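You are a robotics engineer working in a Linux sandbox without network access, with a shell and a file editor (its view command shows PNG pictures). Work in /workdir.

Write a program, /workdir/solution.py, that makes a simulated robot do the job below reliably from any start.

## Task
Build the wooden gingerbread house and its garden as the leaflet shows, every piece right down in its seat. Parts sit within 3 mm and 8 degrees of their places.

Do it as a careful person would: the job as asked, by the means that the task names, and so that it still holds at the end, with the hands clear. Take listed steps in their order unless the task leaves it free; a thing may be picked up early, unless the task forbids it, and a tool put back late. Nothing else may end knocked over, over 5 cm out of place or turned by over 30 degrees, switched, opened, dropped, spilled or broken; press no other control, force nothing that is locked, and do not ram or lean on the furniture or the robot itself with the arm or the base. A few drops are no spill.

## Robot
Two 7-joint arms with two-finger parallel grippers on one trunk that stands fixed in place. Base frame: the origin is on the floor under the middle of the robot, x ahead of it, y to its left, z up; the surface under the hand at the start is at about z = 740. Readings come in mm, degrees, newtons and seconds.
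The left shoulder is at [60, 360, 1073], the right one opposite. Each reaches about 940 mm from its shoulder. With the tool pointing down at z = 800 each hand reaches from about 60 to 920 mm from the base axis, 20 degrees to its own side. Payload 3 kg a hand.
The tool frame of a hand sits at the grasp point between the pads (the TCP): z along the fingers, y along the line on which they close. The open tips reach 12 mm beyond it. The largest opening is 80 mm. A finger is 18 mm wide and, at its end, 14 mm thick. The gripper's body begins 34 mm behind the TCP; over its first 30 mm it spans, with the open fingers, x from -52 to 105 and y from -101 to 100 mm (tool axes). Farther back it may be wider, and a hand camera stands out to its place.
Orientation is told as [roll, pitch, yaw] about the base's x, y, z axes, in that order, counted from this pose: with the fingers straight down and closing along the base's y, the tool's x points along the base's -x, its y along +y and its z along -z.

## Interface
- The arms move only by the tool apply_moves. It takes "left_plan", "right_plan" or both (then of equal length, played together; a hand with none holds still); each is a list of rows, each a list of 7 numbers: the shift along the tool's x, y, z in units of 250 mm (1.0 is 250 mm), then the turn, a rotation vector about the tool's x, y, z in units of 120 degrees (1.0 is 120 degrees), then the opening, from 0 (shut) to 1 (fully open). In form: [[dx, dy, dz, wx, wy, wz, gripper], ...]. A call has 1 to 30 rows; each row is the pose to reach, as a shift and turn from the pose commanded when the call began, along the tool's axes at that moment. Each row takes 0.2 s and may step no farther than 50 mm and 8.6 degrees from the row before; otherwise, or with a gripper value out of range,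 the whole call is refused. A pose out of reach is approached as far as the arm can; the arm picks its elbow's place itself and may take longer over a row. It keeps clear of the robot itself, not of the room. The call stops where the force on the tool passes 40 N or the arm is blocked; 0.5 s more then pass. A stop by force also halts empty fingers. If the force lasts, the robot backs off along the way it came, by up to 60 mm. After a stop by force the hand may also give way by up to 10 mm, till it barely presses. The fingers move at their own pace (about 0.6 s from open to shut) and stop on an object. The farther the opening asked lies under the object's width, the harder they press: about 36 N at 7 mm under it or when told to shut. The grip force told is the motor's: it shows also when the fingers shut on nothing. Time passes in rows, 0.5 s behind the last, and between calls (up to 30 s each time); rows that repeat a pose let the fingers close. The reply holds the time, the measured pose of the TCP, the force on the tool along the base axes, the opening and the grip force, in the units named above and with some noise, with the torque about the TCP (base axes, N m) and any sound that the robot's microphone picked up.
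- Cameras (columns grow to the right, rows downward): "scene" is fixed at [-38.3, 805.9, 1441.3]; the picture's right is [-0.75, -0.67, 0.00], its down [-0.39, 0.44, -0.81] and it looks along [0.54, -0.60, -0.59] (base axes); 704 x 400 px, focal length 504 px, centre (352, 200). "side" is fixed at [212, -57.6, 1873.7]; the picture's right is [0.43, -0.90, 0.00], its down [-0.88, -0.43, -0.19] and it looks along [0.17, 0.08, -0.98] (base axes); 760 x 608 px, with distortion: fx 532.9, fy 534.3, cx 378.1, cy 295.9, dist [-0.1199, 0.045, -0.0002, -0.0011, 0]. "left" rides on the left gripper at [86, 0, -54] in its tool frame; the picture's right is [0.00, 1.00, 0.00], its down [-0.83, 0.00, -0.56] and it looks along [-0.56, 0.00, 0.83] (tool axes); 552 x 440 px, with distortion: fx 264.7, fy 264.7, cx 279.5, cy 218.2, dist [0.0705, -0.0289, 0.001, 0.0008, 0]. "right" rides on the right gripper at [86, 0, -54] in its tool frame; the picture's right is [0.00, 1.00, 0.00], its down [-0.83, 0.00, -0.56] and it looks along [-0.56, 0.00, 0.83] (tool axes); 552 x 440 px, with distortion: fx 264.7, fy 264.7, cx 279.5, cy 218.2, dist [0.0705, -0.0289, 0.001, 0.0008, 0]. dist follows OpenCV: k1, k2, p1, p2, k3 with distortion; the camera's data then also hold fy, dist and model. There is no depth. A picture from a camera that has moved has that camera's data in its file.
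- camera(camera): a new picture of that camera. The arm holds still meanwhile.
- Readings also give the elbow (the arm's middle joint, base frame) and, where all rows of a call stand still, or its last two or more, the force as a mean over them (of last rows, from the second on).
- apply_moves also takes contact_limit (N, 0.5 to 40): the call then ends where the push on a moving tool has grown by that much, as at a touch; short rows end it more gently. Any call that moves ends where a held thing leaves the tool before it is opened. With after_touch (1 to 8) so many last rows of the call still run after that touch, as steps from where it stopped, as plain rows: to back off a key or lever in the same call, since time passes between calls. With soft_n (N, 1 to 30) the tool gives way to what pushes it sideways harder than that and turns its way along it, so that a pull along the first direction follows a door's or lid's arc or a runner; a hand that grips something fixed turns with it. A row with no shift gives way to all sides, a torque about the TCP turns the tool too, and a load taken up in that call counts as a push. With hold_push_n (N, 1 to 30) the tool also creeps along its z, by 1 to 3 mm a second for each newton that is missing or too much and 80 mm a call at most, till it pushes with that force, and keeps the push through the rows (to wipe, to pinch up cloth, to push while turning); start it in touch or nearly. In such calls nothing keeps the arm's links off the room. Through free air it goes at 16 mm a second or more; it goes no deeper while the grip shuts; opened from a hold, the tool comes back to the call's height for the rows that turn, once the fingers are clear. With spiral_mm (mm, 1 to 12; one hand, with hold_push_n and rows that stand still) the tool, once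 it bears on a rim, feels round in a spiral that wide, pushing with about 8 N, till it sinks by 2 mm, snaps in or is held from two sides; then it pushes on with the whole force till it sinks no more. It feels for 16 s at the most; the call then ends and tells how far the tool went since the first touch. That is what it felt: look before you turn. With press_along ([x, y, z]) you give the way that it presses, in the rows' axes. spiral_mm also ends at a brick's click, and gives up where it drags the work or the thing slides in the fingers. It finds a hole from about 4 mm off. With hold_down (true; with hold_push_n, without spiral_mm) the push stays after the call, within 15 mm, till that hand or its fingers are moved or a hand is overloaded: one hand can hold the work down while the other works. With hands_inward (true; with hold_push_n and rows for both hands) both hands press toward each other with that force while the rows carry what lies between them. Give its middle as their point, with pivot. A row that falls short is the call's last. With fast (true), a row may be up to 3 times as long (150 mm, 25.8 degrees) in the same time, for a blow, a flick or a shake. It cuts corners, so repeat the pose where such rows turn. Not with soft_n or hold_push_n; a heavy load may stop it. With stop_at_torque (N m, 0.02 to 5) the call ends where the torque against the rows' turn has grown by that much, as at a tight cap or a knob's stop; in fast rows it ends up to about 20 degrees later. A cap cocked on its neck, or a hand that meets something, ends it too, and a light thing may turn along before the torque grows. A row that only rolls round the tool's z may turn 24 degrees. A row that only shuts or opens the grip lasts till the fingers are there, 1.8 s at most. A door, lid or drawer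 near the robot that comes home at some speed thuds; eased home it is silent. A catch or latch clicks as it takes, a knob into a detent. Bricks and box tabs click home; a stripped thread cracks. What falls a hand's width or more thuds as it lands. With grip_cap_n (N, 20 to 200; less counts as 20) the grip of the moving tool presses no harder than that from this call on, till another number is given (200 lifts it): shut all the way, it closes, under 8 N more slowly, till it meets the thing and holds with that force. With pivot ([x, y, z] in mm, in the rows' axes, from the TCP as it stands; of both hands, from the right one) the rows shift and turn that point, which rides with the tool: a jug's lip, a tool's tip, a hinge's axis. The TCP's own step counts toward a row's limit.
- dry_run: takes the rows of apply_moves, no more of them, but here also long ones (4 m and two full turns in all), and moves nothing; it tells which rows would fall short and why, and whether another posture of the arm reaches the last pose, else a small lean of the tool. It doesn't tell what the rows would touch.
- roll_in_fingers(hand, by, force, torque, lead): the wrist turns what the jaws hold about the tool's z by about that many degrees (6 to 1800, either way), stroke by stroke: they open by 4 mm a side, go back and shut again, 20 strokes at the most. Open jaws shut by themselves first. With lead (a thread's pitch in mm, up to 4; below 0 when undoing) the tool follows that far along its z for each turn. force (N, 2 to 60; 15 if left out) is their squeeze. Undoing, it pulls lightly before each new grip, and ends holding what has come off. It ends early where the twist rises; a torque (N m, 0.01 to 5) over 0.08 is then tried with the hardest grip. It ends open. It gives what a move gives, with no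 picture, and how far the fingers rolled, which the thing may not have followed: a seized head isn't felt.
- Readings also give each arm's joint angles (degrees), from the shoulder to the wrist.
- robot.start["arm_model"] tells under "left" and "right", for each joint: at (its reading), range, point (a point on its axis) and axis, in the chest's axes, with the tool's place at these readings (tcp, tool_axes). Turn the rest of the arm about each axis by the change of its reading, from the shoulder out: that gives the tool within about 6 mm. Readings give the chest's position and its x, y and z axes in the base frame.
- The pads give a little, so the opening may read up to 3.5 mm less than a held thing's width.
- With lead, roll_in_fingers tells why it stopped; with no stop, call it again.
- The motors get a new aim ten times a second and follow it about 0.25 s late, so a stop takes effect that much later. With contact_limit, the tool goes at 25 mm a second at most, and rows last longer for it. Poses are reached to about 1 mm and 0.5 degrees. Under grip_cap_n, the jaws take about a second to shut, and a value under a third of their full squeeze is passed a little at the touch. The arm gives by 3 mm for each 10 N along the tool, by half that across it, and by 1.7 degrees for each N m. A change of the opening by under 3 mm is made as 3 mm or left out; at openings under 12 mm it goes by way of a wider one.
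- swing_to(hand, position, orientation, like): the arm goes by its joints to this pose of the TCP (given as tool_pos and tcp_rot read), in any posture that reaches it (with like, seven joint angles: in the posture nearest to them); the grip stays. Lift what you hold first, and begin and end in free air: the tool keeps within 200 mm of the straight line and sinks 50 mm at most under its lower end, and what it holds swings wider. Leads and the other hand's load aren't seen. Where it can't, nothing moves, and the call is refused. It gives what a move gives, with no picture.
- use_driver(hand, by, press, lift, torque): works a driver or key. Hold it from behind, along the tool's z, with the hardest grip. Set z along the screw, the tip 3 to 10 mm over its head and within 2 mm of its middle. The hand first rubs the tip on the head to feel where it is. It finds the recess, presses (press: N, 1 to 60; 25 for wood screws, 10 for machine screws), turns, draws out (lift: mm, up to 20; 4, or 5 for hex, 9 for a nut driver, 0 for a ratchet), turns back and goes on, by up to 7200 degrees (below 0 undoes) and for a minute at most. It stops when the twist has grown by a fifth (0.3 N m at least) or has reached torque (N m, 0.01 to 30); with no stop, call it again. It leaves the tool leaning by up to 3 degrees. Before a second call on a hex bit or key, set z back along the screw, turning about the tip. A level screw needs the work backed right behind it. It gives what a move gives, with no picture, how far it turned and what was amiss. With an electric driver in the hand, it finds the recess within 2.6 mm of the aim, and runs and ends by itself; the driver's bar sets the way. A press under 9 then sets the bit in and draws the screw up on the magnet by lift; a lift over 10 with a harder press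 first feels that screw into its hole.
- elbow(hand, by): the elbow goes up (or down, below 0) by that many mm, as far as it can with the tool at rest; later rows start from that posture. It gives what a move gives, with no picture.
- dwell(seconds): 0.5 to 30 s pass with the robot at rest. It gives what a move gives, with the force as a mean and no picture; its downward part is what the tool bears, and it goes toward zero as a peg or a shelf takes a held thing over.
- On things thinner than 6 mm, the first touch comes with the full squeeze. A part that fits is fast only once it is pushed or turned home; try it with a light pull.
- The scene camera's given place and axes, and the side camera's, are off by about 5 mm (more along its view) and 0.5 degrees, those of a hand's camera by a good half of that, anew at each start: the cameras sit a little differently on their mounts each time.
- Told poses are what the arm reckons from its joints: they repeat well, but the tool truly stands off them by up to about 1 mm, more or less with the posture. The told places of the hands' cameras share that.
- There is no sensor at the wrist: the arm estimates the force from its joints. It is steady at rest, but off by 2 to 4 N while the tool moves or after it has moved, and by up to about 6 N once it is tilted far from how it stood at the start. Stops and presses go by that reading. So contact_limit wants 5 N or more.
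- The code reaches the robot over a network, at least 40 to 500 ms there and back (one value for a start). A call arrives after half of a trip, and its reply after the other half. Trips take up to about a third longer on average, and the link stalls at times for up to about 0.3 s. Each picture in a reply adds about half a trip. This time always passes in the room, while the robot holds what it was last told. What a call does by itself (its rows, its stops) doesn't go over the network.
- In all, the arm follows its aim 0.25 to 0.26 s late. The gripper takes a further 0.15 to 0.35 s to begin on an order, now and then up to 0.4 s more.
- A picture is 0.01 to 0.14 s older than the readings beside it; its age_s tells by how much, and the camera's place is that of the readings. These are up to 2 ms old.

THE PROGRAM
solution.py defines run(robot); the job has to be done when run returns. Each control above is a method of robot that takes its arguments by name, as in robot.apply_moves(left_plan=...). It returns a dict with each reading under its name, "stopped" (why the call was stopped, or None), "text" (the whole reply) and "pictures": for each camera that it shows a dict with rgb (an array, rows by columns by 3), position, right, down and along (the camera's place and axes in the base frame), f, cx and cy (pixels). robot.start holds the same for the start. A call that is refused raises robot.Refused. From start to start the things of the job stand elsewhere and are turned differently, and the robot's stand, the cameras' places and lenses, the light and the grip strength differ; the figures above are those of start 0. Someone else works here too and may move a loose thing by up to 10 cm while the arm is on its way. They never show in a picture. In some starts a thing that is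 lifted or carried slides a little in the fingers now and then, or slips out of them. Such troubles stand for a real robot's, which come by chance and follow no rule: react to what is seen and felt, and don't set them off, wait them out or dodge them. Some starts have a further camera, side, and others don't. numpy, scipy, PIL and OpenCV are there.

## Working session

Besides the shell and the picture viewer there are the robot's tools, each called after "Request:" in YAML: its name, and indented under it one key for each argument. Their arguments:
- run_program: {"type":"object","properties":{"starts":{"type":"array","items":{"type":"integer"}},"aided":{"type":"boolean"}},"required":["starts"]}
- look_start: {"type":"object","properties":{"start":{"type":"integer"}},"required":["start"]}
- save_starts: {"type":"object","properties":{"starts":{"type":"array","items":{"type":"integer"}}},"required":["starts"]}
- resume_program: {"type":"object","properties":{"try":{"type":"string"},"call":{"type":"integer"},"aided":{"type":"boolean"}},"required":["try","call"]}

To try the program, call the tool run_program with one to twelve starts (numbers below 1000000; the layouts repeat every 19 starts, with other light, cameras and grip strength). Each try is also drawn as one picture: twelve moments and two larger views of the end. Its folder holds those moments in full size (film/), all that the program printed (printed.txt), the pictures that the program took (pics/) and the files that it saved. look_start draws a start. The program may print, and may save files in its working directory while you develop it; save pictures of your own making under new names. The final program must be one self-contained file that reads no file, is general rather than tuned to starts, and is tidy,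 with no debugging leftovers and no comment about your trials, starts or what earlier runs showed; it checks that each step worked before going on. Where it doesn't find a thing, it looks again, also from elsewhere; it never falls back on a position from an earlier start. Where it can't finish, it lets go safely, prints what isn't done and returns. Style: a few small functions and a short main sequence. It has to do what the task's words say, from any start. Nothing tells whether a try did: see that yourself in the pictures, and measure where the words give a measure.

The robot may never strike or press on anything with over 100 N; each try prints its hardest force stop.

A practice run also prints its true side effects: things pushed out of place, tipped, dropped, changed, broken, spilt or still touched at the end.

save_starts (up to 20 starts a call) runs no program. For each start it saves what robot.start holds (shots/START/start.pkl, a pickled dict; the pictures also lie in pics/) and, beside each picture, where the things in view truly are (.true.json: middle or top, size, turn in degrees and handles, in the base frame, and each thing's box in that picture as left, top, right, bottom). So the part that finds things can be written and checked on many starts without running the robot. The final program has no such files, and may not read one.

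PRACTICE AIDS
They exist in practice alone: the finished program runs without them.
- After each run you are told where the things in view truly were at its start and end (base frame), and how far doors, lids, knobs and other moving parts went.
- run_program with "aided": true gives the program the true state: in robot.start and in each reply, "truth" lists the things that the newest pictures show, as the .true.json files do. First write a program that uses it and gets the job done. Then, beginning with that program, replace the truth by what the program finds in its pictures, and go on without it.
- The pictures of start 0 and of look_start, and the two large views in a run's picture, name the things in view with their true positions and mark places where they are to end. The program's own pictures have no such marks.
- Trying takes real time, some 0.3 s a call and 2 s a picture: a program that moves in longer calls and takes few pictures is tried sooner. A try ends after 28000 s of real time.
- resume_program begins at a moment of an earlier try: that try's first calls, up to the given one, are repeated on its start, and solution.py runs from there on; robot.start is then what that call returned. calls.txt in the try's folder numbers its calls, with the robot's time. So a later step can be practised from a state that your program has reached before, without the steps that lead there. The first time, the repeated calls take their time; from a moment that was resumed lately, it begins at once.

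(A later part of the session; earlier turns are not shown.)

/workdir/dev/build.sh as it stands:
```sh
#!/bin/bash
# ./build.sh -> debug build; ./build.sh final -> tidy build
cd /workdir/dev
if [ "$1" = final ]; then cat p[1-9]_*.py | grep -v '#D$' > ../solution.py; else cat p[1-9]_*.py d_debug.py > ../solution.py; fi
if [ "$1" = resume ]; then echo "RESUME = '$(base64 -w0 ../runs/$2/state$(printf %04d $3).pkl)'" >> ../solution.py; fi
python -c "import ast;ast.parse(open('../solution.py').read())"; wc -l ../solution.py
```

```bash
cd /workdir/dev; cat p7_task.py d_debug.py
```

```text
# ---------------------------------------------------------------- moving one part

def come_to(hand, tool, way_out, wide):
    """Brings the open fingers gently round a part; tells whether they got there."""
    if not hand.move(backed(tool, 25, way_out), backed(tool, 14, way_out), step=6, contact_limit=12):
        return False
    for aside in (0, 0.7, -0.7, 1.4, -1.4) if wide else (0,):
        aim = tool @ shift(y=aside)
        if wide:
            hand.move(backed(aim, 9, way_out), step=4, contact_limit=10)
        if hand.move(backed(aim, 4, way_out), step=3 if wide else 6, contact_limit=10):
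            hand.move(aim, step=2, contact_limit=10)
        if np.linalg.norm((hand.frame - aim)[:3, 3]) < 1.8:
            return True
        hand.move(backed(hand.aim, 6, way_out), step=4)
    return False


def approach(site, hand, part, grip, way_out):
    """Looks at a part from two distances; tells False if it has moved, so that the plan no longer fits."""
    planned, views = part.frame, []
    for distance in (80, 36):
        hand.move(backed(part.frame @ grip.frame, distance, way_out), step=20)
        views.append(hand.look())
        site.locate(part, views[-1:])
        if np.abs(twist(inverse(planned) @ part.frame)).max() > 6:
            return False
    site.locate(part, views)
    return True


def is_held(part, grip, width):
    """Tells by the opening whether the fingers have closed on this part, and on nothing else."""
    if grip.play < ROUGH:
        return grip.width - 3.5 < width < grip.width + 1.5
    return 2.5 < width < (8 if part.kind in PLATES else OPEN)


def take(site, hand, part, grip, way_out):
    """Grips a part; tells False if it had moved."""
    if not approach(site, hand, part, grip, way_out):
        return False
    tool = part.frame @ grip.frame
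    if come_to(hand, tool, way_out, grip.width + SPARE > OPEN):
        hand.set_opening(0)
        note('gripped', part.kind, hand.width, twist(inverse(tool) @ hand.frame))  #D
        if is_held(part, grip, hand.width):
            error = twist(inverse(hand.frame) @ tool) * (1, 0, 1, *((0, 1, 0) if grip.play < 1 else (1, 1, 1)))
            hand.doubt = 1.5 if part.carrier in site.hands else 0.3
            part.put(hand.frame @ untwist(error) @ inverse(grip.frame), hand)
            part.place, part.urgent, hand.load, hand.grip, hand.hold = None, False, part, grip, part.local
            return True
        hand.set_opening(grip.width + SPARE)
    site.failures.append(tool)
    part.misses += 1
    hand.move(backed(hand.aim, 25, way_out), backed(hand.aim, 80, way_out), step=10)
    raise Trouble(f'the fingers missed the {part.kind}')


def pick(site, part, leg):
    """Grips the part and lifts it clear; tells whether it is held as planned."""
    hand, way_out, depth = leg.hand, leg.start.out, part.place.depth if part.place else 0
    part.put(part.frame @ leg.start.twin, part.carrier)
    hand.opening = min(leg.grip.width + SPARE, OPEN)
    site.travel(hand, backed(part.frame @ leg.grip.frame, 80, way_out), part.frame @ leg.grip.frame)
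    if not take(site, hand, part, leg.grip, way_out):
        return False
    if not hand.slide((depth + 6) * way_out, 4, 20):
        raise Trouble(f'the {part.kind} does not come loose')
    hand.move(shift(*(20 if depth else 45) * way_out) @ hand.aim, step=10)
    if leg.grip.play < ROUGH and leg.grip not in UPRIGHT_GRIPS[part.kind]:
        check_load(site, hand, hand.look())
    return as_planned(leg)


def drag(site, part, leg):
    """Presses two fingertips lightly on a lying plate and draws it along."""
    hand, tool = leg.hand, part.frame @ leg.grip.frame
    hand.opening = leg.grip.width + SPARE
    site.travel(hand, backed(tool, 80, leg.start.out), tool)
    if not approach(site, hand, part, leg.grip, leg.start.out):
        return
    hand.move(backed(tool, 25, leg.start.out), step=10)
    hand.move(tool, shift(z=-8) @ tool, step=2, contact_limit=7)
    for target in interpolated([tool, leg.place.frame @ leg.grip.frame], 20):
        target[2, 3] = hand.aim[2, 3]
        hand.move(target, step=2, hold_push_n=7, press_along=(-hand.frame[2, :3]).tolist())
    hand.move(shift(z=70) @ hand.aim, step=10)
    part.local = leg.place.frame
    site.locate(part, [hand.look()])


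def as_planned(leg):
    error = twist(leg.hand.load.local @ leg.grip.frame)
    return np.linalg.norm(error[:3]) < 3 and np.linalg.norm(error[3:]) < 5 and leg.hand.grip.play == leg.grip.play


def check_load(site, hand, view):
    """Measures how the part lies in the fingers; the more it would have moved, the better the picture has to match."""
    part, others, before = hand.load, site.solids(hand.load), view.tool @ hand.hold
    play, doubt = hand.grip.play, hand.doubt
    axes = pinch_poses((view.tool[:3, 3], view.tool[:3, 1]), -Z)[0]
    sure, least = (0.85, 0.6) if part.kind in PLATES else (0.7, 0.36)       # a plate seen edge-on matches easily

    def slid(depth, along, reaches=(2, 2, 1.5, 1.5)):
        spread = [doubt, 0.15, along, play, max(play, 1.3 * doubt), play]
        return fit(part.shape, shift(*depth * axes[:3, 2]) @ before, [view], spread, axes, others, reaches)

    def near(guess, spread, handicap, start=None):
        frame, share = fit(part.shape, guess, [view], spread, view.tool, others, (5, 4, 3, 2, 2, 1.5, 1.5), start)
        return frame, share - handicap

    still, share = best([slid(0, doubt), slid(0, doubt, (5, 4, 3, 2, 1.5, 1.5))])
    results = [(still, share + 0.08)]
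    results += [result for result in (slid(depth, 2) for depth in (-4, -1.5, 1.5, 4, 7, 10, 13, 16, 19))
                if np.linalg.norm((result[0] - still)[:3, 3]) > 1.5]
    if best(results)[1] < sure:
        shifted, turned = [5, 0.15, 5, play, play, play], [5, 0.15, 5, 2 * play, 7, 3 * play]
        starts = view.tool @ jittered(hand.hold[None], inverse(hand.hold)[:3, 3], turned, 2000)
        for start in [best(results)[0], *climb(part.shape, starts, [Evidence(view)], [0.7] * 6, 12, 4)[:4]]:
            results += [near(before, shifted, 0.06, start), near(before, turned, 0.11, start)]
        results += [near(view.tool @ turn(Y, side * angle) @ hand.hold, [2, 0.15, 2, play, 4, play], 0.11)
                    for angle in range(8, 65, 8) for side in (-1, 1)]
    frame, share = best(results)
    note('load', part.kind, twist(inverse(view.tool) @ frame @ inverse(hand.hold)), share, 'still' if frame is still else 'MOVED', results[0][1], views=[view], show=[(part.shape, frame)], others=others)  #D
    if share < least:
        hand.grip = dataclasses.replace(hand.grip, play=ROUGH)
        return
    part.put(frame, hand)
    if frame is not still or max(play, doubt) > 1:
        hand.hold = part.local


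def hand_over(site, leg):
    """Holds the part out, and takes it with the other hand."""
    giver, part, (taker, grip) = leg.hand, leg.hand.load, leg.taker
    site.travel(giver, leg.place.frame @ leg.grip.frame)
    check_load(site, giver, giver.look())
    tool, held = part.frame @ grip.frame, giver.grip
    ahead = tool @ shift(z=-130)
    if not as_planned(leg) or not taker.reaches([*sampled(route(taker, Room(site.solids()), ahead)), tool]):
        return
    taker.opening = min(grip.width + SPARE, OPEN)
    site.go(taker, ahead)
    if take(site, taker, part, grip, -tool[:3, 2]):
        giver.load = None
        giver.set_opening(held.width + SPARE)
        giver.move(giver.aim @ shift(z=-40), step=6, contact_limit=15)
        giver.move(giver.aim @ shift(z=-60), step=20)
        check_load(site, taker, taker.look())


def sight(site, hand, place, views):
    """Adds a view of the held part and the place that it goes to, and measures both."""
    views.append(hand.look())
    check_load(site, hand, views[-1])
    site.follow(place.carrier, views[-1:])
    site.focus(place, views[-2:])
    for bearer in bearers_of(site, place):
        site.refit(bearer, views[-2:], SEATED)


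def height_over(site, part, place):
    return (part.frame - seat_pose(site, place))[:3, 3] @ place.way_out


def descend(site, hand, place):
    """Lowers the held part along the place's axis till it touches something; slowly at the rim and at the bottom."""
    for level, step in ((place.depth + 3, 3), (place.depth - 6, 1.5), (4, 5), (-10, 1.5)):
        way = height_over(site, hand.load, place) - level
        if way > 2 and not hand.slide(-way * place.way_out, step, 9):
            break


def push_home(site, leg, spiral):
    """Lowers the held part, presses and feels round if it stops short; tells whether it has gone in."""
    hand, part, place = leg.hand, leg.hand.load, leg.place
    descend(site, hand, place)
    note('pushed', part.kind, height_over(site, part, place) < 1.8, twist(inverse(seat_pose(site, place) @ leg.end.twin) @ part.frame))  #D
    for options in ({}, {'spiral_mm': spiral})[:2 if spiral else 1]:
        before = height_over(site, part, place)
        if before > 1.8 + SHORT * (place in site.stores):
            hand.press(-place.way_out, **options)
            note('felt', part.kind, twist(inverse(seat_pose(site, place) @ leg.end.twin) @ part.frame))  #D
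            if 1.8 < height_over(site, part, place) < before - 2:
                descend(site, hand, place)
    if hand.grip.play > 1:
        check_load(site, hand, hand.look())
    upright = part.frame[:3, 2] @ place.frame[:3, 2] > np.cos(np.radians(5))
    return upright and height_over(site, part, place) < 0.4 * place.depth


def insert(site, leg):
    """Puts the held part right down into the place; tells False if it has slid, so that the plan no longer fits."""
    hand, part, place, views = leg.hand, leg.hand.load, leg.place, []

    def aim(height):
        return shift(*height * place.way_out) @ seat_pose(site, place) @ leg.end.twin @ inverse(part.local)

    site.travel(hand, aim(place.depth + 55), aim(0))
    sight(site, hand, place, views)
    for spiral in (0, 4, 4, 6):
        hand.move(aim(place.depth + 12), step=15)
        sight(site, hand, place, views)
        if not as_planned(leg):
            return False
        hand.move(aim(place.depth + 8), step=5)
        if OFFSET and spiral < 6: hand.move(aim(place.depth + 8) @ turn(Z, (a := RANDOM.uniform(0, 360))) @ shift(x=OFFSET) @ turn(Z, -a), step=5)  #D
        if push_home(site, leg, spiral):
            if spiral and bearers_of(site, place):
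                hand.move(aim(height_over(site, part, place) + 0.5), step=1, contact_limit=9)
            return True
        hand.slide((place.depth + 4 - height_over(site, part, place)) * place.way_out, 5, 25)
    site.failures += [aim(0)] * 2
    hand.move(aim(place.depth + 30), step=15)
    raise Trouble(f'the {part.kind} does not go in')


def lay_down(site, leg):
    """Lowers the held part onto a free spot till it touches."""
    tool = leg.place.frame @ leg.end.twin @ inverse(leg.hand.load.local)
    site.travel(leg.hand, shift(z=40) @ tool, tool)
    if leg.hand.slide((0, 0, -34), 4, 10):
        leg.hand.slide((0, 0, -10), 1.5, 7)


def let_go(site, leg):
    """Opens the fingers, backs off and checks that the part has stayed in the place."""
    hand, part, place = leg.hand, leg.hand.load, leg.place
    doubtful = not is_down(part.kind, part.frame, seat_pose(site, place))
    hand.load, part.place = None, place if place.depth else None
    part.put(seat_pose(site, place) @ leg.end.twin, place.carrier)
    hand.set_opening(hand.grip.width + SPARE)
    tool = hand.aim
    hand.move(backed(tool, 15, place.way_out), step=5, contact_limit=15)
    hand.move(backed(tool, 25, place.way_out), backed(tool, 60, place.way_out), step=20)
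    views = [hand.look()]
    if not place.depth:
        site.locate(part, views)
        return
    site.follow(place.carrier, views, part)
    share = site.refit(part, views, RAISED)
    if share < 0.68 or doubtful or not is_down(part.kind, part.frame, seat_pose(site, place)):
        views += site.circle_views(hand, part.middle, 0.75)
        site.follow(place.carrier, views, part)
        share = site.refit(part, views, RAISED, seat_pose(site, place) @ leg.end.twin)
    note('left', part.kind, share, len(views), twist(inverse(seat_pose(site, place) @ leg.end.twin) @ part.frame))  #D
    if share < 0.4 or not is_down(part.kind, part.frame, seat_pose(site, place)):
        site.lose(part)
        raise Trouble(f'the {part.kind} did not stay in its place')


def carry_out(site, part, leg):
    """Takes a part along a leg, as far as things stay as they were planned."""
    note('LEG', part.kind, leg.hand.side, round(leg.cost, 1), leg.grip.width, leg.grip.play, twist(leg.grip.frame @ DOWN), 'drag' if leg.drags else 'goal' if leg.place in site.seats else 'hand' if leg.taker else 'hole' if leg.place.depth else 'spot')  #D
    if leg.drags:
        drag(site, part, leg)
    elif not leg.hand.load and not pick(site, part, leg):
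        return
    elif leg.taker:
        hand_over(site, leg)
    elif not leg.place.depth:
        lay_down(site, leg)
        let_go(site, leg)
    elif insert(site, leg):
        let_go(site, leg)


# ---------------------------------------------------------------- the job

MOST_TRIES, MOST_STEPS = 16, 150        # for one seat, and for the whole job


def recover(site, trouble):
    """After trouble, notes what the hands have lost and takes them away."""
    print(f'Trying again: {trouble}.')
    note('TROUBLE', trouble)  #D
    for hand in site.hands:
        if hand.load and (isinstance(trouble, Slip) or hand.width < 2):
            part, hand.load = hand.load, None
            site.lose(part)
        with contextlib.suppress(Trouble):
            if hand.frame[2, 3] < 960:
                hand.slide((0, 0, 50), 10, 20)
    for hand in site.hands:
        with contextlib.suppress(Trouble):
            site.park(hand)


@contextlib.contextmanager
def recovering(site):
    try:
        yield
    except Trouble as trouble:
        recover(site, trouble)


def candidates(site, kind):
    """The parts to be moved next: the one in hand, else any that are in the way, else those of this kind."""
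    parts = [t for t in site.things if t.kind in SEATS and t.place not in site.seats]
    held = [t for t in parts if t.carrier in site.hands]
    own = sorted((t for t in parts if t.kind == kind), key=lambda t: (t.misses // 2, t.frame[2, 2] > 0.95))
    strays = [t for t in parts if t.urgent
              or not t.place and over(site.decks['board'], apply(t.frame, t.shape.cloud)).any()]
    later = [t for t in topmost(site) if own and ORDER.index(kind) < min(ORDER.index(t.kind), ORDER.index('roof'))]
    return held or later or strays or own


def topmost(site):
    """The seated parts of the last step that has been done."""
    seated = [t for t in site.things if t.place in site.seats]
    return [t for t in seated if t.kind == max((t.kind for t in seated), key=ORDER.index)]


def obstacles(site, part):
    """The parts that keep the hand from this one and can be taken away next; the house comes down in reverse order."""
    def freed_by(gone):
        return any(ways_to_pick(site, part, site.solids(part, *gone), rough) for rough in (False, True))

    distances = {t: np.linalg.norm(t.middle - part.middle) for t in site.around(part) if t.kind in SEATS}
    others = sorted(distances, key=distances.get)
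    movable = [t for t in others if t.place not in site.seats and distances[t] < 200]
    if freed_by(movable):
        return sorted(movable[:4], key=lambda t: not freed_by([t]))
    part.urgent = freed_by(others)
    return [t for t in others if t in topmost(site) and part.urgent]


def next_leg(site, seat, parts):
    """The part to move, and how: toward the seat if possible, else to a better place, else what is in its way."""
    holds = list(itertools.product(site.hands, UPRIGHT_GRIPS[seat.kind]))
    for deck in site.decks.values():
        deck.local = rested(deck.shape, deck.frame, TABLE_Z)
    for site.margin in MARGINS:
        if parts[0].kind == seat.kind and not ways_to_hold(site, seat, holds, site.solids(*parts)):
            continue
        for part in parts:
            if part.kind == seat.kind and (leg := plan(site, part, seat)):
                return part, leg
        for part in [part for part in parts if part.place not in site.stores]:
            if leg := plan_away(site, part, part.kind != seat.kind) or plan_drag(site, part):
                return part, leg
        for part in obstacles(site, parts[0]) if site.margin < MARGINS[0] else ():
            if leg := plan_away(site, part):
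                return part, leg
    if parts[0].carrier not in site.hands:
        site.lose(parts[0])
    raise Trouble(f'no grip brings the {parts[0].kind} any further')


def work_on(site, seat):
    """Does the next thing that brings a part into this seat."""
    dump_state(site)  #D
    if parts := candidates(site, seat.kind):
        carry_out(site, *next_leg(site, seat, parts))
    else:
        site.find(seat.kind, seat.middle)


def gets_hemmed_in(site, part):
    """Tells whether a part will be much harder to grip where it lies once the house is up."""
    house = [(seat.shape, seat.frame) for seat in site.seats if seat.kind not in ('gumdrop', 'fence')]
    staying = [(t.shape, t.frame) for t in site.around(part) if t.kind not in (*ORDER[:5], 'gumdrop')]
    later, now = (min([way.cost for way in ways_to_pick(site, part, solids).values()], default=99)
                  for solids in (staying + house, staying))
    note('ahead', part.kind, part.middle, later, now)  #D
    return later > now + 5


def clear_ahead(site):
    """Stands those small parts in the tray that would be hemmed in by the house."""
    with recovering(site):
        site.take_stock()
    for part in [t for t in site.things if t.kind in ('chimney', 'gumdrop')]:
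        for _ in range(4 if gets_hemmed_in(site, part) else 0):
            stores = [store for store in spare_holes(site, part.kind) if store.carrier is site.decks['tray']]
            if stores and part in site.things and not part.place:
                dump_state(site)  #D
                with recovering(site):
                    carry_out(site, *next_leg(site, stores[0], [part]))


def empty_seats(site):
    return [seat for seat in site.seats if not site.part_in(seat)]


def inspect(site):
    """Looks the house and the garden over from all sides."""
    board = site.decks['board']
    views = sum((site.circle_views(hand, board.middle + 50 * Z, 1.1) for hand in site.hands), [])
    site.verify(views)


def build(site):
    """Fills the seats in their order, and again any that is found empty later."""
    tries = collections.Counter()
    for _ in range(MOST_STEPS):
        if not site.lost and not empty_seats(site):
            return
        with recovering(site):
            site.take_stock()
            for seat in empty_seats(site)[:1]:
                tries[seat] += 1
                if tries[seat] > MOST_TRIES:
                    return
                work_on(site, seat)
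            if not empty_seats(site):
                inspect(site)


def report(site):
    missing = [seat.kind for seat in empty_seats(site)] if site.seats else ['everything']
    print(f'Not done. Still to be seated: {", ".join(missing)}.' if missing else 'The house and its garden are built.')


def finish(site):
    """Sets down what a hand still holds, and takes both hands away."""
    for hand in site.hands:
        with contextlib.suppress(Trouble):
            if hand.load and (leg := plan_away(site, hand.load)):
                carry_out(site, hand.load, leg)
        with contextlib.suppress(Trouble):
            if hand.load:
                hand.slide((0, 0, TABLE_Z - hand.frame[2, 3]), 5, 8)
                hand.load = None
                hand.set_opening(hand.width + SPARE)
                hand.slide((0, 0, 60), 10, 20)
        with contextlib.suppress(Trouble):
            site.park(hand)


def run(robot):
    site = Site(robot)
    try:
        if load_state(site): site.survey = site.take_stock; globals()['clear_ahead'] = lambda site: 0  #D
        site.survey()
        clear_ahead(site)
        build(site)
    except Exception as error:      # whatever ends the work, the hands still have to let go safely
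        print(f'Stopped: {error}.')
        note(traceback.format_exc())  #D
    report(site)
    finish(site)




# ---- debugging harness
import pickle, time, traceback, os
np.set_printoptions(precision=2, suppress=True, linewidth=200, legacy='1.25')
_LOG = []; _STATE = {'n': 0, 't': 0, 'pic': 0}
def note(*a, views=None, show=None, others=()):
    tag = ''
    if views is not None:
        _STATE['n'] += 1; tag = f" #{_STATE['n']}"
        try:
            v = max(views, key=lambda v: len(visible_edges(*show[0], v, others))) if len(views) > 2 else views[-1]
            im = cv2.resize(v.image[:, :, ::-1].astype(np.uint8), None, fx=2, fy=2, interpolation=cv2.INTER_CUBIC)
            for shape, T in show:
                idx = visible_edges(shape, T, v, others)
                if len(idx):
                    px = v.project(apply(inverse(v.camera) @ T, shape.edges[idx])); _, _, _, off, st = match_edges(shape, T, v, idx, 1.5)
                    for p, o, s in zip(px, off, st):
                        cv2.circle(im, (int((p[0] + .5) * 16 - 4), int((p[1] + .5) * 16 - 4)), 7, (0, 255, 0) if abs(o) < 1 and s > .4 else (255, 0, 255), -1, cv2.LINE_AA, 3)
            cv2.imwrite(f"ov{_STATE['n']:04d}.jpg", im[::-1, ::-1], [1, 88])
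        except Exception as e: tag += f' ({e})'
    with open('log.txt', 'a') as f: print(f"{_STATE['t']:.0f}s c{len(_LOG)} p{_STATE['pic']}", *[round(float(x), 2) if isinstance(x, (float, np.floating)) else x for x in a], tag, file=f)
RESUME = None; OFFSET = 0; DROP = {}; STOP_AT = None; _RND = np.random.default_rng()
def _all(site): return site.things + site.seats + site.stores + site.lost
def state_of(site):
    everything = _all(site)
    everything += [t.place for t in site.things if t.place and t.place not in everything]
    ix = lambda t: None if t is None else t.side if isinstance(t, Hand) else everything.index(t)
    return dict(n=(len(site.things), len(site.seats), len(site.stores), len(site.lost)), bounds=site.bounds, failures=site.failures,
                things=[(t.kind, t.local, ix(t.carrier), t.depth, ix(t.place) if t not in site.lost else None) for t in everything],
                loads=[(ix(h.load), h.grip and vars(h.grip)) for h in site.hands],
                hands=[{k: getattr(h, k) for k in ('mount', 'tint', 'offset', 'bias', 'opening', 'reading', 'width', 'joints')} for h in site.hands])
def dump_state(site):
    _STATE['site'] = site
    if STOP_AT and site.seats and empty_seats(site)[0].kind == STOP_AT: raise SystemError('practice ends here')
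    pickle.dump(state_of(site), open(f'state{len(_LOG):04d}.pkl', 'wb'))
def restore(site, st):
    ts = [Thing(k, l, None, d) for k, l, c, d, p in st['things']]
    for t, (k, l, c, d, p) in zip(ts, st['things']):
        t.carrier = None if c is None else site.hands[c == 'right'] if isinstance(c, str) else ts[c]; t.place = None if p is None else ts[p]
    a, b, c, d = (*st['n'], 0)[:4]; site.things, site.seats, site.stores = ts[:a], ts[a:a + b], ts[a + b:a + b + c]; site.bounds = st['bounds']
    site.lost = ts[a + b + c:a + b + c + d]; site.failures = st.get('failures', [])
    site.decks = {t.kind: t for t in site.things if t.kind in STOCK}
    for h, d in zip(site.hands, st['hands']): vars(h).update(d); h.commanded = h.reading
    for h, (l, g) in zip(site.hands, st.get('loads', [])): h.load = None if l is None else ts[l]; h.grip = g and Grip(**g); h.hold = h.load and h.load.local; h.doubt = 0.3
    return site
def load_state(site):
    if RESUME:
        import base64; sts = [pickle.loads(base64.b64decode(r)) for r in RESUME.split()]
        return restore(site, min(sts, key=lambda st: sum(np.abs(d['reading'] - h.reading).sum() for h, d in zip(site.hands, st['hands']))))
class _Spy:
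    def __init__(s, robot): s.r = robot; s.start = robot.start; s.Refused = robot.Refused
    def drop(s, name, k):
        for h in _STATE['site'].hands if 'site' in _STATE and name == 'apply_moves' and len(k) == 1 else ():
            rows = k.get(h.side + '_plan')
            if not h.load: _STATE[h.side] = False
            if rows and h.load and len(rows) >= 8 and not _STATE.get(h.side):
                _STATE[h.side] = True
                if DROP.get(h.load.kind, 0) > 0 and _RND.random() < 0.7:
                    DROP[h.load.kind] -= 1; n = int(_RND.integers(1, len(rows) - 2))
                    rows = [row[:6] + [min(1, (h.width + 6) / 80) if i >= n - 2 else row[6]] for i, row in enumerate(rows[:n + 2])]
                    s.r.apply_moves(**{h.side + '_plan': rows}); r = s.r.apply_moves(**{h.side + '_plan': [[0.] * 7] * 3})
                    note('PRACTICE DROP', h.load.kind, n, r[h.side + '_tool_pos'])
                    return {**r, 'stopped': 'the held thing left the tool'}
    def __getattr__(s, name):
        def call(**k):
            r = s.drop(name, k) or getattr(s.r, name)(**k); _STATE['t'] = r.get('t', _STATE['t'])
            q = dict(r)
            if name == 'camera':
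                _STATE['pic'] += 1
                q['pictures'] = {c: {**p, 'rgb': cv2.imencode('.png', p['rgb'])[1]} for c, p in r['pictures'].items()}
            _LOG.append((name, k, q))
            with open('replies.pkl', 'ab') as f: pickle.dump(_LOG[-1], f)
            _LOG[-1] = None
            if r.get('stopped') and 'as was asked' not in r['stopped'] or 'out of reach' in r['text'] or 'fall short' in r['text']:
                note('  stop', name, (r.get('stopped') or [l for l in r['text'].split('\n') if 'reach' in l or 'short' in l][0])[:130], *[r.get(x[:-5] + '_ft_force') for x in k if x.endswith('_plan')])
            if 'spiral_mm' in k: note('  spiral', r['text'][:400].replace('\n', ' | '))
            snd = [l for l in r['text'].split('\n') if 'sound' in l.lower() or 'heard' in l.lower()]
            snd += [l for l in r['text'].split('\n') if 'leant' in l]
            if snd: note('  sound', snd)
            return r
        return call
_run = run
def run(robot):
    t = time.time(); pickle.dump(robot.start, open('start.pkl', 'wb'))
    try: _run(_Spy(robot))
    except Exception: note(traceback.format_exc()); print(traceback.format_exc()[-600:])
    import resource; note('END cpu', time.process_time(), 'wall', time.time() - t, 'rss', resource.getrusage(resource.RUSAGE_SELF).ru_maxrss // 1024)
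```

```bash
cd /workdir/dev; ./build.sh; cat br.sh seg.sh; ls ../runs/029_start31 | head -50; grep -v -E 'follow|load|refit' ../runs/029_start31/log.txt | cut -c1-220 | head -80; grep -E 'refit beam' ../runs/028_start31/log.txt ../runs/029_start31/log.txt | cut -c1-200
```

```text
2345 ../solution.py
#!/bin/bash
python brief.py "$@" | sed -E 's/( d)+/ d/g' | cut -c1-${W:-240} | grep -v -E "goal: g[0-9.]+ P ok0.(7|8|9)[0-9]*$"
#!/bin/bash
awk -v a=$2 -v b=$3 '{c=substr($2,2)+0; if (c>=a && c<=b) print}' /workdir/runs/$1/log.txt | sed -E 's/array\(//g; s/\]\)/]/g; s/  +/ /g; s/\[ /[/g; s/ \]/]/g; s/\. / /g; s/\.,/,/g; s/^[0-9]+s //; s/ p[0-9]+ / /' | grep -v -E "${4:-zzzz}" | cut -c1-${5:-170}
calls.txt
film
film.png
log.txt
ov0001.jpg
ov0002.jpg
ov0003.jpg
ov0004.jpg
ov0005.jpg
ov0006.jpg
ov0007.jpg
ov0008.jpg
ov0009.jpg
ov0010.jpg
ov0011.jpg
ov0012.jpg
ov0013.jpg
ov0014.jpg
ov0015.jpg
ov0016.jpg
ov0017.jpg
ov0018.jpg
ov0019.jpg
ov0020.jpg
ov0021.jpg
ov0022.jpg
ov0023.jpg
ov0024.jpg
ov0025.jpg
ov0026.jpg
ov0027.jpg
ov0028.jpg
ov0029.jpg
ov0030.jpg
ov0031.jpg
ov0032.jpg
ov0033.jpg
ov0034.jpg
ov0035.jpg
ov0036.jpg
ov0037.jpg
ov0038.jpg
ov0039.jpg
ov0040.jpg
ov0041.jpg
ov0042.jpg
ov0043.jpg
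ov0044.jpg
ov0045.jpg
ov0046.jpg
0s c1 p0 LEG gumdrop right 14.3 18 0.25 [ -0.18  -0.    17.34  -0.   -40.13   0.  ] goal 
1070s c11 p2 pushed gumdrop True [-0.08 -0.62 -1.71 -0.08 -0.36 -0.03] 
1100s c28 p7 left gumdrop 0.85 5 [-0.   -0.27  0.    0.39 -0.09 -0.03] 
1100s c29 p7 LEG gumdrop right 2.1 18 0.25 [  0.     0.    15.96   0.   -20.     0.  ] goal 
1129s c41 p9 gripped gumdrop 16.8 [ 0.01 -0.2  -0.54 -0.22 -0.21 -0.1 ] 
1155s c55 p11 pushed gumdrop True [-0.34  0.04  0.19 -0.27  0.07 -0.02] 
1159s c59 p12 left gumdrop 0.79 1 [ 0.13 -0.01  0.   -0.13  0.08  0.03] 
1181s c64 p12 LEG gumdrop left 2.3 18 0.25 [  0.     0.    15.96   0.   -20.     0.  ] goal 
1201s c76 p14 gripped gumdrop 16.8 [ 0.07  0.3   0.18 -0.08  0.24 -0.07] 
1219s c88 p16 pushed gumdrop True [ 0.04 -0.46  0.16 -0.17 -0.23 -0.1 ] 
1224s c92 p17 left gumdrop 0.72 1 [ 0.48  0.09 -0.    0.16 -0.02  0.21] 
1233s c96 p17 LEG fence right 8.4 56 0.25 [  0.     0.    29.   -16.48  16.48  88.9 ] goal 
1250s c107 p19 gripped fence 55.3 [-0.09 -0.01 -0.13  0.17 -0.14  0.16] 
1272s c120 p21 pushed fence True [-0.24 -0.45  0.7   0.12 -0.09 -0.22] 
1276s c124 p22 left fence 0.86 1 [ 0.17  1.04 -0.    0.58 -0.01  0.09] 
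1276s c125 p22 LEG fence right 3.1 56 0.25 [  0.     0.    18.   -19.61  19.61  88.44] goal 
1297s c137 p24 gripped fence 55.6 [ 0.14  0.31  0.1  -0.12 -0.19  0.  ] 
1320s c151 p26 pushed fence True [ 0.3  -0.47  1.28 -0.08  0.06  0.16] 
1324s c155 p27 left fence 0.83 1 [-0.05  0.81 -0.    0.64  0.15  0.14] 
1411s c200 p39 END cpu 53.92 wall 349.07 rss 490 
../runs/028_start31/log.txt:575s c312 p74 refit beam [ 0.05  0.2  -0.34 -0.07 -0.11 -0.02] 0.93  #124
../runs/028_start31/log.txt:577s c314 p75 refit beam [ 0.06  0.22 -0.35  0.   -0.    0.04] 0.92  #125
../runs/028_start31/log.txt:577s c314 p75 refit beam [-0.01 -0.1  -0.31 -0.03 -0.01 -0.  ] 0.94  #126
../runs/028_start31/log.txt:624s c343 p79 refit beam [-0.1  -0.68 -0.11  0.45  0.07 -0.31] 0.84  #140
../runs/028_start31/log.txt:776s c421 p96 refit beam [ 0.16 -0.14 -0.21 -0.38 -0.4   0.44] 0.86  #176
../runs/028_start31/log.txt:780s c423 p97 refit beam [ 0.62 -0.17  0.21 -0.5  -0.67  0.25] 0.87  #179
../runs/029_start31/log.txt:1392s c197 p39 refit beam [-0.48  2.35 -0.72  0.91  0.49  0.27] 0.87  #62
```

```bash
cd /workdir/dev; sed -n 100,240p p5_plan.py
```

```text
@functools.cache
def fingers(opening):
    return Solids([apply(frame, hull.points) for frame in finger_frames(opening) for hull in FINGER.hulls])


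def pinch_poses(line, toward):
    """The two poses of the tool that close on this line and point as nearly as they can toward that direction."""
    point, axis = line
    along = unit(toward - axis * (toward @ axis))
    return [pose(point, np.c_[np.cross(axis, along), axis, along]) @ half for half in HALF_TURNS]


def drawn_back(tool, width, room):
    """Draws the tool back, so that a corner of the pads grips, till the tips are clear; also tells how far."""
    corner = np.array([-7.9 * np.clip(4 * tool[2, 0], -1, 1), 0, 10.4])
    for share in (0, 0.3, 0.5, 0.6, 0.7, 0.8, 0.9, 0.95, 1):
        if room.clearance(fingers(width + SPARE), tool @ shift(*-share * corner), 3) > (1.6 if share < 0.85 else 0.75):
            return tool @ shift(*-share * corner), share
    return None, 1


def fitted_grips(kind, frame, room):
    """Grips on a part that lies in this pose."""
    result = []
    twin = frame @ min(SYMMETRIES[kind], key=lambda twin: abs((frame @ twin)[2, 1]).round(2))
    for point, axis, width in PINCHES[kind]:
        line = apply(twin, point), twin[:3, :3] @ axis
        for upright, tilt in itertools.product(pinch_poses(line, -Z) if abs(line[1][2]) < 0.8 else [], TILTS):
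            tool, share = drawn_back(upright @ turn(Y, tilt), width, room)
            if tool is not None:
                result.append(Grip(inverse(frame) @ tool, width, 1 + share + 2 * (width > 70), 2))
    return result


def rough_grips(part, room, bearing):
    """Grips from all sides across a part, which turns somehow as the fingers close on it."""
    cloud, widest, result = apply(part.frame, part.shape.cloud), 25 if part.kind in PLATES else 72, []
    points = np.unique([part.shape.middle] + [point for point, _, _ in PINCHES[part.kind]], axis=0)
    for point, yaw, tilt in itertools.product(apply(part.frame, points), range(0, 360, 15), (-30, 0, 25, 45)):
        tool = pose(point, bearing[:3, :3]) @ turn(Z, yaw) @ turn(Y, tilt) @ DOWN
        local = apply(inverse(tool), cloud)
        span = local[(np.abs(local[:, 0]) < 13) & (local[:, 2] < 14), 1]
        width = int(np.ptp(span)) + 2
        centred = tool @ shift(y=(span.min() + span.max()) / 2)
        tool, share = drawn_back(centred, width, room) if width < widest else (None, 1)
        if tool is not None:
            lever = np.linalg.norm((point - part.middle)[:2])
            result.append(Grip(inverse(part.frame) @ tool, width, share + width / 12 + lever / 25, ROUGH))
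    return result


@functools.cache
def usual_grips(kind):
    """The grips for a part that stands, and those for one that lies on the table."""
    lying = [shift(z=TABLE_Z) @ rest for rest in RESTS[kind] if abs(rest[2, 2]) < 0.5]
    return sum((fitted_grips(kind, frame, Room([(SHAPES[kind], frame)])) for frame in lying), UPRIGHT_GRIPS[kind])


# ---------------------------------------------------------------- free ways

class Room:
    """What a hand has to keep clear of: the table, and shapes each with its pose."""

    def __init__(self, solids):
        clouds = [apply(frame, shape.cloud) for shape, frame in solids]
        self.cloud = np.concatenate([np.zeros((1, 3)), *clouds]).T.astype(np.float32)
        self.flats = [(shape, inverse(frame)) for shape, frame in solids if shape in map(SHAPES.get, FIXTURES)]

    def clearance(self, solids, frame, enough=16):
        corners = apply(frame, solids.corners)
        low, high = corners.min(0) - enough, corners.max(0) + enough
        near = self.cloud[:, ((self.cloud > low[:, None]) & (self.cloud < high[:, None])).all(0)].T
        near = apply(inverse(frame), near)
        near = near[((near > solids.corners.min(0) - enough) & (near < solids.corners.max(0) + enough)).all(1)]
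        return min(corners[:, 2].min() - TABLE_Z, solids.distances(near).min(initial=enough),
                   *[shape.distances(apply(to_shape, corners)).min() for shape, to_shape in self.flats])

    def crowding(self, tools, width, margin):
        """The cost of passing through these poses with open fingers; infinite where the palm lacks that margin."""
        palm, tips = 12, 3.5
        for tool in tools:
            palm = min(palm, self.clearance(PALM, tool, max(palm, 0)))
            tips = min(tips, self.clearance(fingers(width + SPARE), tool, tips))
            if palm < margin or tips < 0.7:
                return np.inf
        return ((12 - palm) / 4) ** 2 + ((3.5 - tips) / 1.8) ** 2


def slides_off(tool, way_out):
    """Tells whether open fingers can leave a part in this direction."""
    return abs(tool[:3, 1] @ way_out) < 0.1 and tool[:3, 2] @ way_out < -0.4


def backed(tool, distance, way_out):
    """The pose this far along the way by which an open hand comes to a part and leaves it."""
    back = 0 if slides_off(tool, way_out) else min(distance, 25)
    return shift(*(distance - back) * way_out) @ tool @ shift(z=-back)


def strain(margins):
    return np.where(margins > 2, (np.maximum(20 - margins, 0) / 9) ** 2, np.inf)


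def route(hand, room, end, load=None, start=None, straight=False):
    """Poses that lead the hand to the end, with its load (a shape and its pose) over whatever stands on the way.

    Either every joint turns the direct way, or the hand goes straight.
    """
    start, first = (hand.frame, hand.joints) if start is None else (start, hand.chain.solve(start[None])[0][0])
    six, last = twist(inverse(start) @ end), hand.chain.alike(hand.chain.solve(end[None])[0][0], first)
    count = int(max(np.linalg.norm(six[:3]) / 33, np.linalg.norm(six[3:]) / 6.5, np.abs(last - first).max() / 9)) + 2
    angles = np.linspace(first, last, count)
    line = [start @ untwist(share * six) for share in np.linspace(0, 1, count)]
    across = np.array([start, *(line if straight else hand.chain.forward(angles)[0])[1:-1], end])
    across[:, 2, 3] = np.linspace(start[2, 3], end[2, 3], count)
    movers = [(PALM, pose()), (fingers(round(max(hand.width, hand.opening))), pose())] + [load] * bool(load)

    def free_height(tool, joints):
        bodies = [(solids, tool @ local) for solids, local in movers] + [(WRIST, hand.chain.wrist(tool, joints))]
        for lift in np.arange(0, 1170 - tool[2, 3], 12):
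            if all(room.clearance(solids, shift(z=lift) @ frame) >= 15 for solids, frame in bodies):
                return tool[2, 3] + lift
        return tool[2, 3]

    heights = maximum_filter1d(list(map(free_height, across, angles)), 3)
    across[:, 2, 3] = np.minimum(np.maximum.accumulate(heights), np.maximum.accumulate(heights[::-1])[::-1])
    return [*across, end]


def sampled(poses, count=10):
    return [poses[k] for k in np.linspace(0, len(poses) - 1, count).astype(int)]


def viewpoint(point, distance, yaw, pitch):
    """The tool's pose at which its camera looks at the point."""
    tool = turn(Z, yaw) @ turn(Y, pitch) @ DOWN
    return shift(*(point - apply(tool @ MOUNT, distance * Z))) @ tool


# ---------------------------------------------------------------- planning how a part gets to its place
```

```bash
cd /workdir/dev; ./seg.sh 028_start31 425 600 'follow|load|refit' 200 | head -50; echo; ./seg.sh 029_start31 0 30 zzz 200; grep -n -i -E 'beam|gable|chimney' ../runs/029_start31/printed.txt ../runs/028_start31/printed.txt | head
```

```text
c427 pushed chimney True [0.57 -1.23 -1.17 -0.33 -0.16 -0.02] 
c431 left chimney 0.73 1 [0.55 -0.22 0 0.12 -0.58 -0.41] 
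c433 LEG lollipop left 0.2 10 0.25 [0 0 67 0 -10 0.] goal 
c444 gripped lollipop 9.4 [-0.44 0.15 -0.65 0.17 0.15 0.19] 
c456 pushed lollipop True [0.02 0.21 0.16 -0 -0.14 0.04] 
c460 left lollipop 0.77 1 [0.06 -0.5 -0 0.07 0.59 0.04] 
c462 LEG lollipop right 0.2 10 0.25 [0 0 67 0 -10 0.] goal 
c472 gripped lollipop 9.4 [0.24 -0.12 -0.27 -0.05 0.02 0.16] 
c484 pushed lollipop True [-0.46 -0.64 0.18 -0.17 -0.07 -0.19] 
c488 left lollipop 0.91 1 [-0 0.82 0.32 -0.27 0.54 -0.51] 
c489 LEG gumdrop right 9.3 18 0.25 [0 0 16.68 0 -37 0.] goal 
c499 gripped gumdrop 16.8 [0.08 0.03 0.13 0.1 -0.13 0.05] 
c510 pushed gumdrop False [0.02 -0.07 11.68 -0.1 -0.01 -0.14] 
c511 felt gumdrop [0.21 0.13 11.77 -0.02 -0.21 -0.28] 
c517 pushed gumdrop False [0.17 -0.15 12.64 0.26 0.15 0.22] 
c518 felt gumdrop [0.46 0.03 12.64 0.34 -0.05 0.18] 
c519 stop apply_moves stopped in row 5 (right hand): it sank and bears again, or is held from two sides; the commanded pose is now the measured one [1.1, -0.3, 1.9] 
c519 spiral t: 942.8 | left_tool_pos: [400.5, 538.8, 1082.1] | left_tcp_rot: [0.3, -0.1, 0.0] | left_ft_force: [0.6, 0.1, -0.8] | left_mean force: [0.56, 1.35, -0.68] | left_wrist_torque: [0.08, 0.11,
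c519 felt gumdrop [-1.96 0.43 -0.46 0.57 -0.25 -0.14] 
c523 left gumdrop 0.8 1 [-0.22 -0.15 -0 -0.37 0.04 -0.18] 
c524 LEG gumdrop right 10.6 18 0.25 [0 0 16.67 0 -40 0.] goal 
c527 stop dry_run right hand would fall short: row 1, 2, 3, 4, 5, 6 (row 1: joint 6 at its end (1 is at the shoulder); short by 4.0 mm and 0.0 degre None 
c529 TROUBLE the right arm has no room to go on 
c530 LEG gumdrop right 11.3 18 0.25 [0 0 16.67 0 -40 0.] goal 
c540 gripped gumdrop 16.8 [-0.29 -0.34 -0.63 -0.04 -0.13 0.04] 
c543 stop apply_moves right hand out of reach, approached as far as the arm can: row 9 (row 9: joint 6 at its end (1 is at the shoulder); short by 11.0 [0.9, -0.6, -0.4] 
c544 stop apply_moves right hand out of reach, approached as far as the arm can: row 2 (row 2: joint 6 at its end (1 is at the shoulder); short by 17.0 [1.0, -0.1, -1.6] 
c544 TROUBLE the right hand was stopped on its way 
c546 stop dry_run right hand would fall short: row 2, 3, 4, 5, 6, 8, 9 (row 2: joint 6 at its end (1 is at the shoulder); short by 27.0 mm and 6.0 d None 
c547 stop dry_run right hand would fall short: row 2, 3, 4, 5, 6, 7 (row 2: joint 6 at its end (1 is at the shoulder); short by 15.0 mm and 6.0 degr None 
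c548 stop dry_run right hand would fall short: row 9, 10, 11, 12 (row 9: joint 1, 6 at its end (1 is at the shoulder); short by 30.0 mm and 14.0 deg None 
c549 stop dry_run right hand would fall short: row 2, 3, 4, 5, 10 (row 2: joint 6 at its end (1 is at the shoulder); short by 12.0 mm and 5.0 degree None 
c550 stop dry_run right hand would fall short: row 2, 3, 4, 5, 6 (row 2: joint 6 at its end (1 is at the shoulder); short by 22.0 mm and 7.0 degrees None 
c551 stop dry_run right hand would fall short: row 2, 3, 4, 5, 6, 8, 9 (row 2: joint 6 at its end (1 is at the shoulder); short by 27.0 mm and 6.0 d None 
c552 stop dry_run right hand would fall short: row 2, 3, 4, 5, 6, 7 (row 2: joint 6 at its end (1 is at the shoulder); short by 15.0 mm and 6.0 degr None 
c553 stop dry_run right hand would fall short: row 2, 3, 4, 5, 6 (row 2: joint 6 at its end (1 is at the shoulder); short by 22.0 mm and 7.0 degrees None 
c554 stop dry_run right hand would fall short: row 3, 4, 5, 6, 7, 8, 9, 10, 11, 12 (row 3: joint 6 at its end (1 is at the shoulder); short by 61.0 None 
c555 stop dry_run right hand would fall short: row 3, 4, 5, 6, 7, 8, 9, 10, 11, 12 (row 3: joint 6 at its end (1 is at the shoulder); short by 36.0 None 
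c556 stop dry_run right hand would fall short: row 3, 4, 5, 6, 7, 8, 10, 11, 12 (row 3: joint 6 at its end (1 is at the shoulder); short by 29.0 mm None 
c557 stop dry_run right hand would fall short: row 3, 4, 5, 6, 7, 8, 9, 10, 11, 12 (row 3: joint 6 at its end (1 is at the shoulder); short by 36.0 None 
c558 stop dry_run right hand would fall short: row 3, 4, 5, 6, 7, 8, 9, 10, 11, 12 (row 3: joint 6 at its end (1 is at the shoulder); short by 35.0 None 
c559 stop dry_run right hand would fall short: row 4, 5, 6, 8, 9, 10, 11, 12 (row 4: joint 6 at its end (1 is at the shoulder); short by 60.0 mm and None 
c560 stop dry_run right hand would fall short: row 3, 4, 5, 6, 7, 8, 9, 10, 11, 12 (row 3: joint 6 at its end (1 is at the shoulder); short by 37.0 None 
c561 stop dry_run right hand would fall short: row 3, 4, 5, 6, 9, 10 (row 3: joint 6 at its end (1 is at the shoulder); short by 4.0 mm and 1.0 degr None 
c562 stop dry_run right hand would fall short: row 2, 3, 4, 5, 6, 7, 8, 9, 10, 11, 12 (row 2: joint 6 at its end (1 is at the shoulder); short by 12 None 
c563 stop dry_run right hand would fall short: row 3, 4, 5, 6, 7, 8, 9, 10, 11, 12 (row 3: joint 6 at its end (1 is at the shoulder); short by 52.0 None 
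c564 stop dry_run right hand would fall short: row 3, 4, 5, 6, 7, 8, 9, 10, 11, 12 (row 3: joint 6 at its end (1 is at the shoulder); short by 55.0 None 
c565 stop dry_run right hand would fall short: row 2, 3, 4, 5, 6, 7, 8, 9, 10, 11, 12 (row 2: joint 6 at its end (1 is at the shoulder); short by 10 None 
c566 stop dry_run right hand would fall short: row 2, 3, 4, 5, 6, 7, 8, 9, 10, 11, 12 (row 2: joint 6 at its end (1 is at the shoulder); short by 22 None 
c567 stop dry_run right hand would fall short: row 4, 5, 6, 8, 9, 10, 11, 12 (row 4: joint 6 at its end (1 is at the shoulder); short by 73.0 mm and None 

c1 LEG gumdrop right 14.3 18 0.25 [-0.18 -0 17.34 -0 -40.13 0.] goal 
c5 load gumdrop [0.03 -0.04 -0.41 -0.05 0.14 0.04] 0.87 still 0.87 #1
c5 follow board [1.19 -0.56 -1.4 0.07 0.03 0.12] 0.46 #2
c7 load gumdrop [-0.15 -0.04 -0.04 -0.02 0.13 0.01] 0.83 still 0.83 #3
c7 follow board [0.29 1.02 1.25 -0.29 0.1 -0.1] 0.56 #4
c11 pushed gumdrop True [-0.08 -0.62 -1.71 -0.08 -0.36 -0.03] 
c15 follow board [-0.31 0.64 -0.46 0.2 -0.01 -0.34] 0.57 #5
c15 refit gumdrop [0.02 -0.16 -0.95 0.12 0.02 0.] 0.57 #6
c28 follow board [0 -1.69 -0.25 -0.39 0.14 0.13] 0.69 #7
c28 refit gumdrop [-0.02 -0.11 -0.2 0.27 -0.12 -0.04] 0.85 #8
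c28 left gumdrop 0.85 5 [-0 -0.27 0 0.39 -0.09 -0.03] 
c29 LEG gumdrop right 2.1 18 0.25 [0 0 15.96 0 -20 0.] goal 
```

```bash
cd /workdir/dev; ./seg.sh 029_start31 150 200 zzz 200;  ./seg.sh 028_start31 415 425 zzz 200; cat chk.py
```

```text
c151 pushed fence True [0.3 -0.47 1.28 -0.08 0.06 0.16] 
c155 follow board [0.32 0.28 0.29 -0.14 0.05 0.12] 0.66 #49
c155 refit fence [-0.05 0.81 -0.93 0.64 0.15 0.14] 0.83 #50
c155 left fence 0.83 1 [-0.05 0.81 -0 0.64 0.15 0.14] 
c197 follow tray [-0.18 -0.36 0.23 -0.02 0.05 -0.02] 0.9 #51
c197 follow rack [0.02 -0.46 0.76 -0.16 0.09 0.24] 0.93 #52
c197 follow board [-0.03 -0.07 0.17 -0.22 -0 0.01] 0.79 #53
c197 refit post [-0.26 -0.58 -0.15 -0.17 -0.36 -0.31] 0.77 #54
c197 refit post [-0.24 -0.34 0.55 0.23 -0.25 -0.47] 0.82 #55
c197 refit lollipop [0.13 0.09 -0.8 0.21 -1.23 0.21] 0.8 #56
c197 refit lollipop [0.51 -0.13 -0.92 0.14 -0.89 -0.06] 0.75 #57
c197 refit fence [0.19 -0.32 -2.17 0.02 0.48 -0.] 0.81 #58
c197 refit fence [0.08 -0.25 -1.56 -0.34 -0.85 -0.35] 0.78 #59
c197 refit roof [0.3 -0.24 -0.07 -0.58 -0.2 0.46] 0.85 #60
c197 refit roof [0.12 -0.21 -0.34 -0 0.88 0.25] 0.86 #61
c197 refit beam [-0.48 2.35 -0.72 0.91 0.49 0.27] 0.87 #62
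c197 refit chimney [-0.2 -1.56 -0.26 -0.57 0.31 0.52] 0.74 #63
c197 refit gumdrop [-0.14 0.24 -1.67 -0.08 -0.07 -0.01] 0.95 #64
c197 refit gumdrop [0.12 0.34 -1.55 -0.23 0.01 0.] 0.95 #65
c197 refit gumdrop [-0.06 0.24 -1.98 -0.07 -0 0.04] 0.97 #66
c197 refit gumdrop [-0.39 -0.08 -1.7 -0.09 -0.22 -0.05] 0.97 #67
c200 END cpu 53.92 wall 349.07 rss 490 
c415 gripped chimney 23.1 [0.09 0.15 -0.3 0.15 -0.01 -0.22] 
c421 load chimney [-1.21 -0.07 1.53 -0.02 0.3 -0.03] 0.68 MOVED 0.64 #174
c421 follow board [0.24 0.02 -0.4 -0.25 -0 0.38] 0.86 #175
c421 refit beam [0.16 -0.14 -0.21 -0.38 -0.4 0.44] 0.86 #176
c423 load chimney [-0.06 -0.03 0.2 0.07 -0.09 -0.04] 0.81 still 0.81 #177
c423 follow board [0.2 0.09 0.16 -0 -0.12 0.08] 0.9 #178
c423 refit beam [0.62 -0.17 0.21 -0.5 -0.67 0.25] 0.87 #179
# stdin: one line a start: name; board x y yaw; then x y z of 4 posts, 2 walls, 2 gables, beam, 2 roofs, chimney, 2 lollipops, gumdrop
from dbg import *
kinds=['post']*4+['wall']*2+['gable']*2+['beam']+['roof']*2+['chimney']+['lollipop']*2+['gumdrop']
for l in sys.stdin:
    a=l.split(); n=np.array(a[1:],float); P=n[3:].reshape(-1,3); out=[]
    for d in np.linspace(-.5,.5,11):
        B=shift(n[0],n[1],758)@turn(Z,n[2]+d)
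        out.append([min(np.linalg.norm(apply(B@s,SHAPES[k].middle)-p) for s in SEATS[k]) for k,p in zip(kinds,P)])
    e=min(out,key=lambda e:np.sum(np.square(e)[:4])+np.sum(np.square(e)[-3:])); print(a[0],np.round(e,1),'max',round(max(e),1))
```

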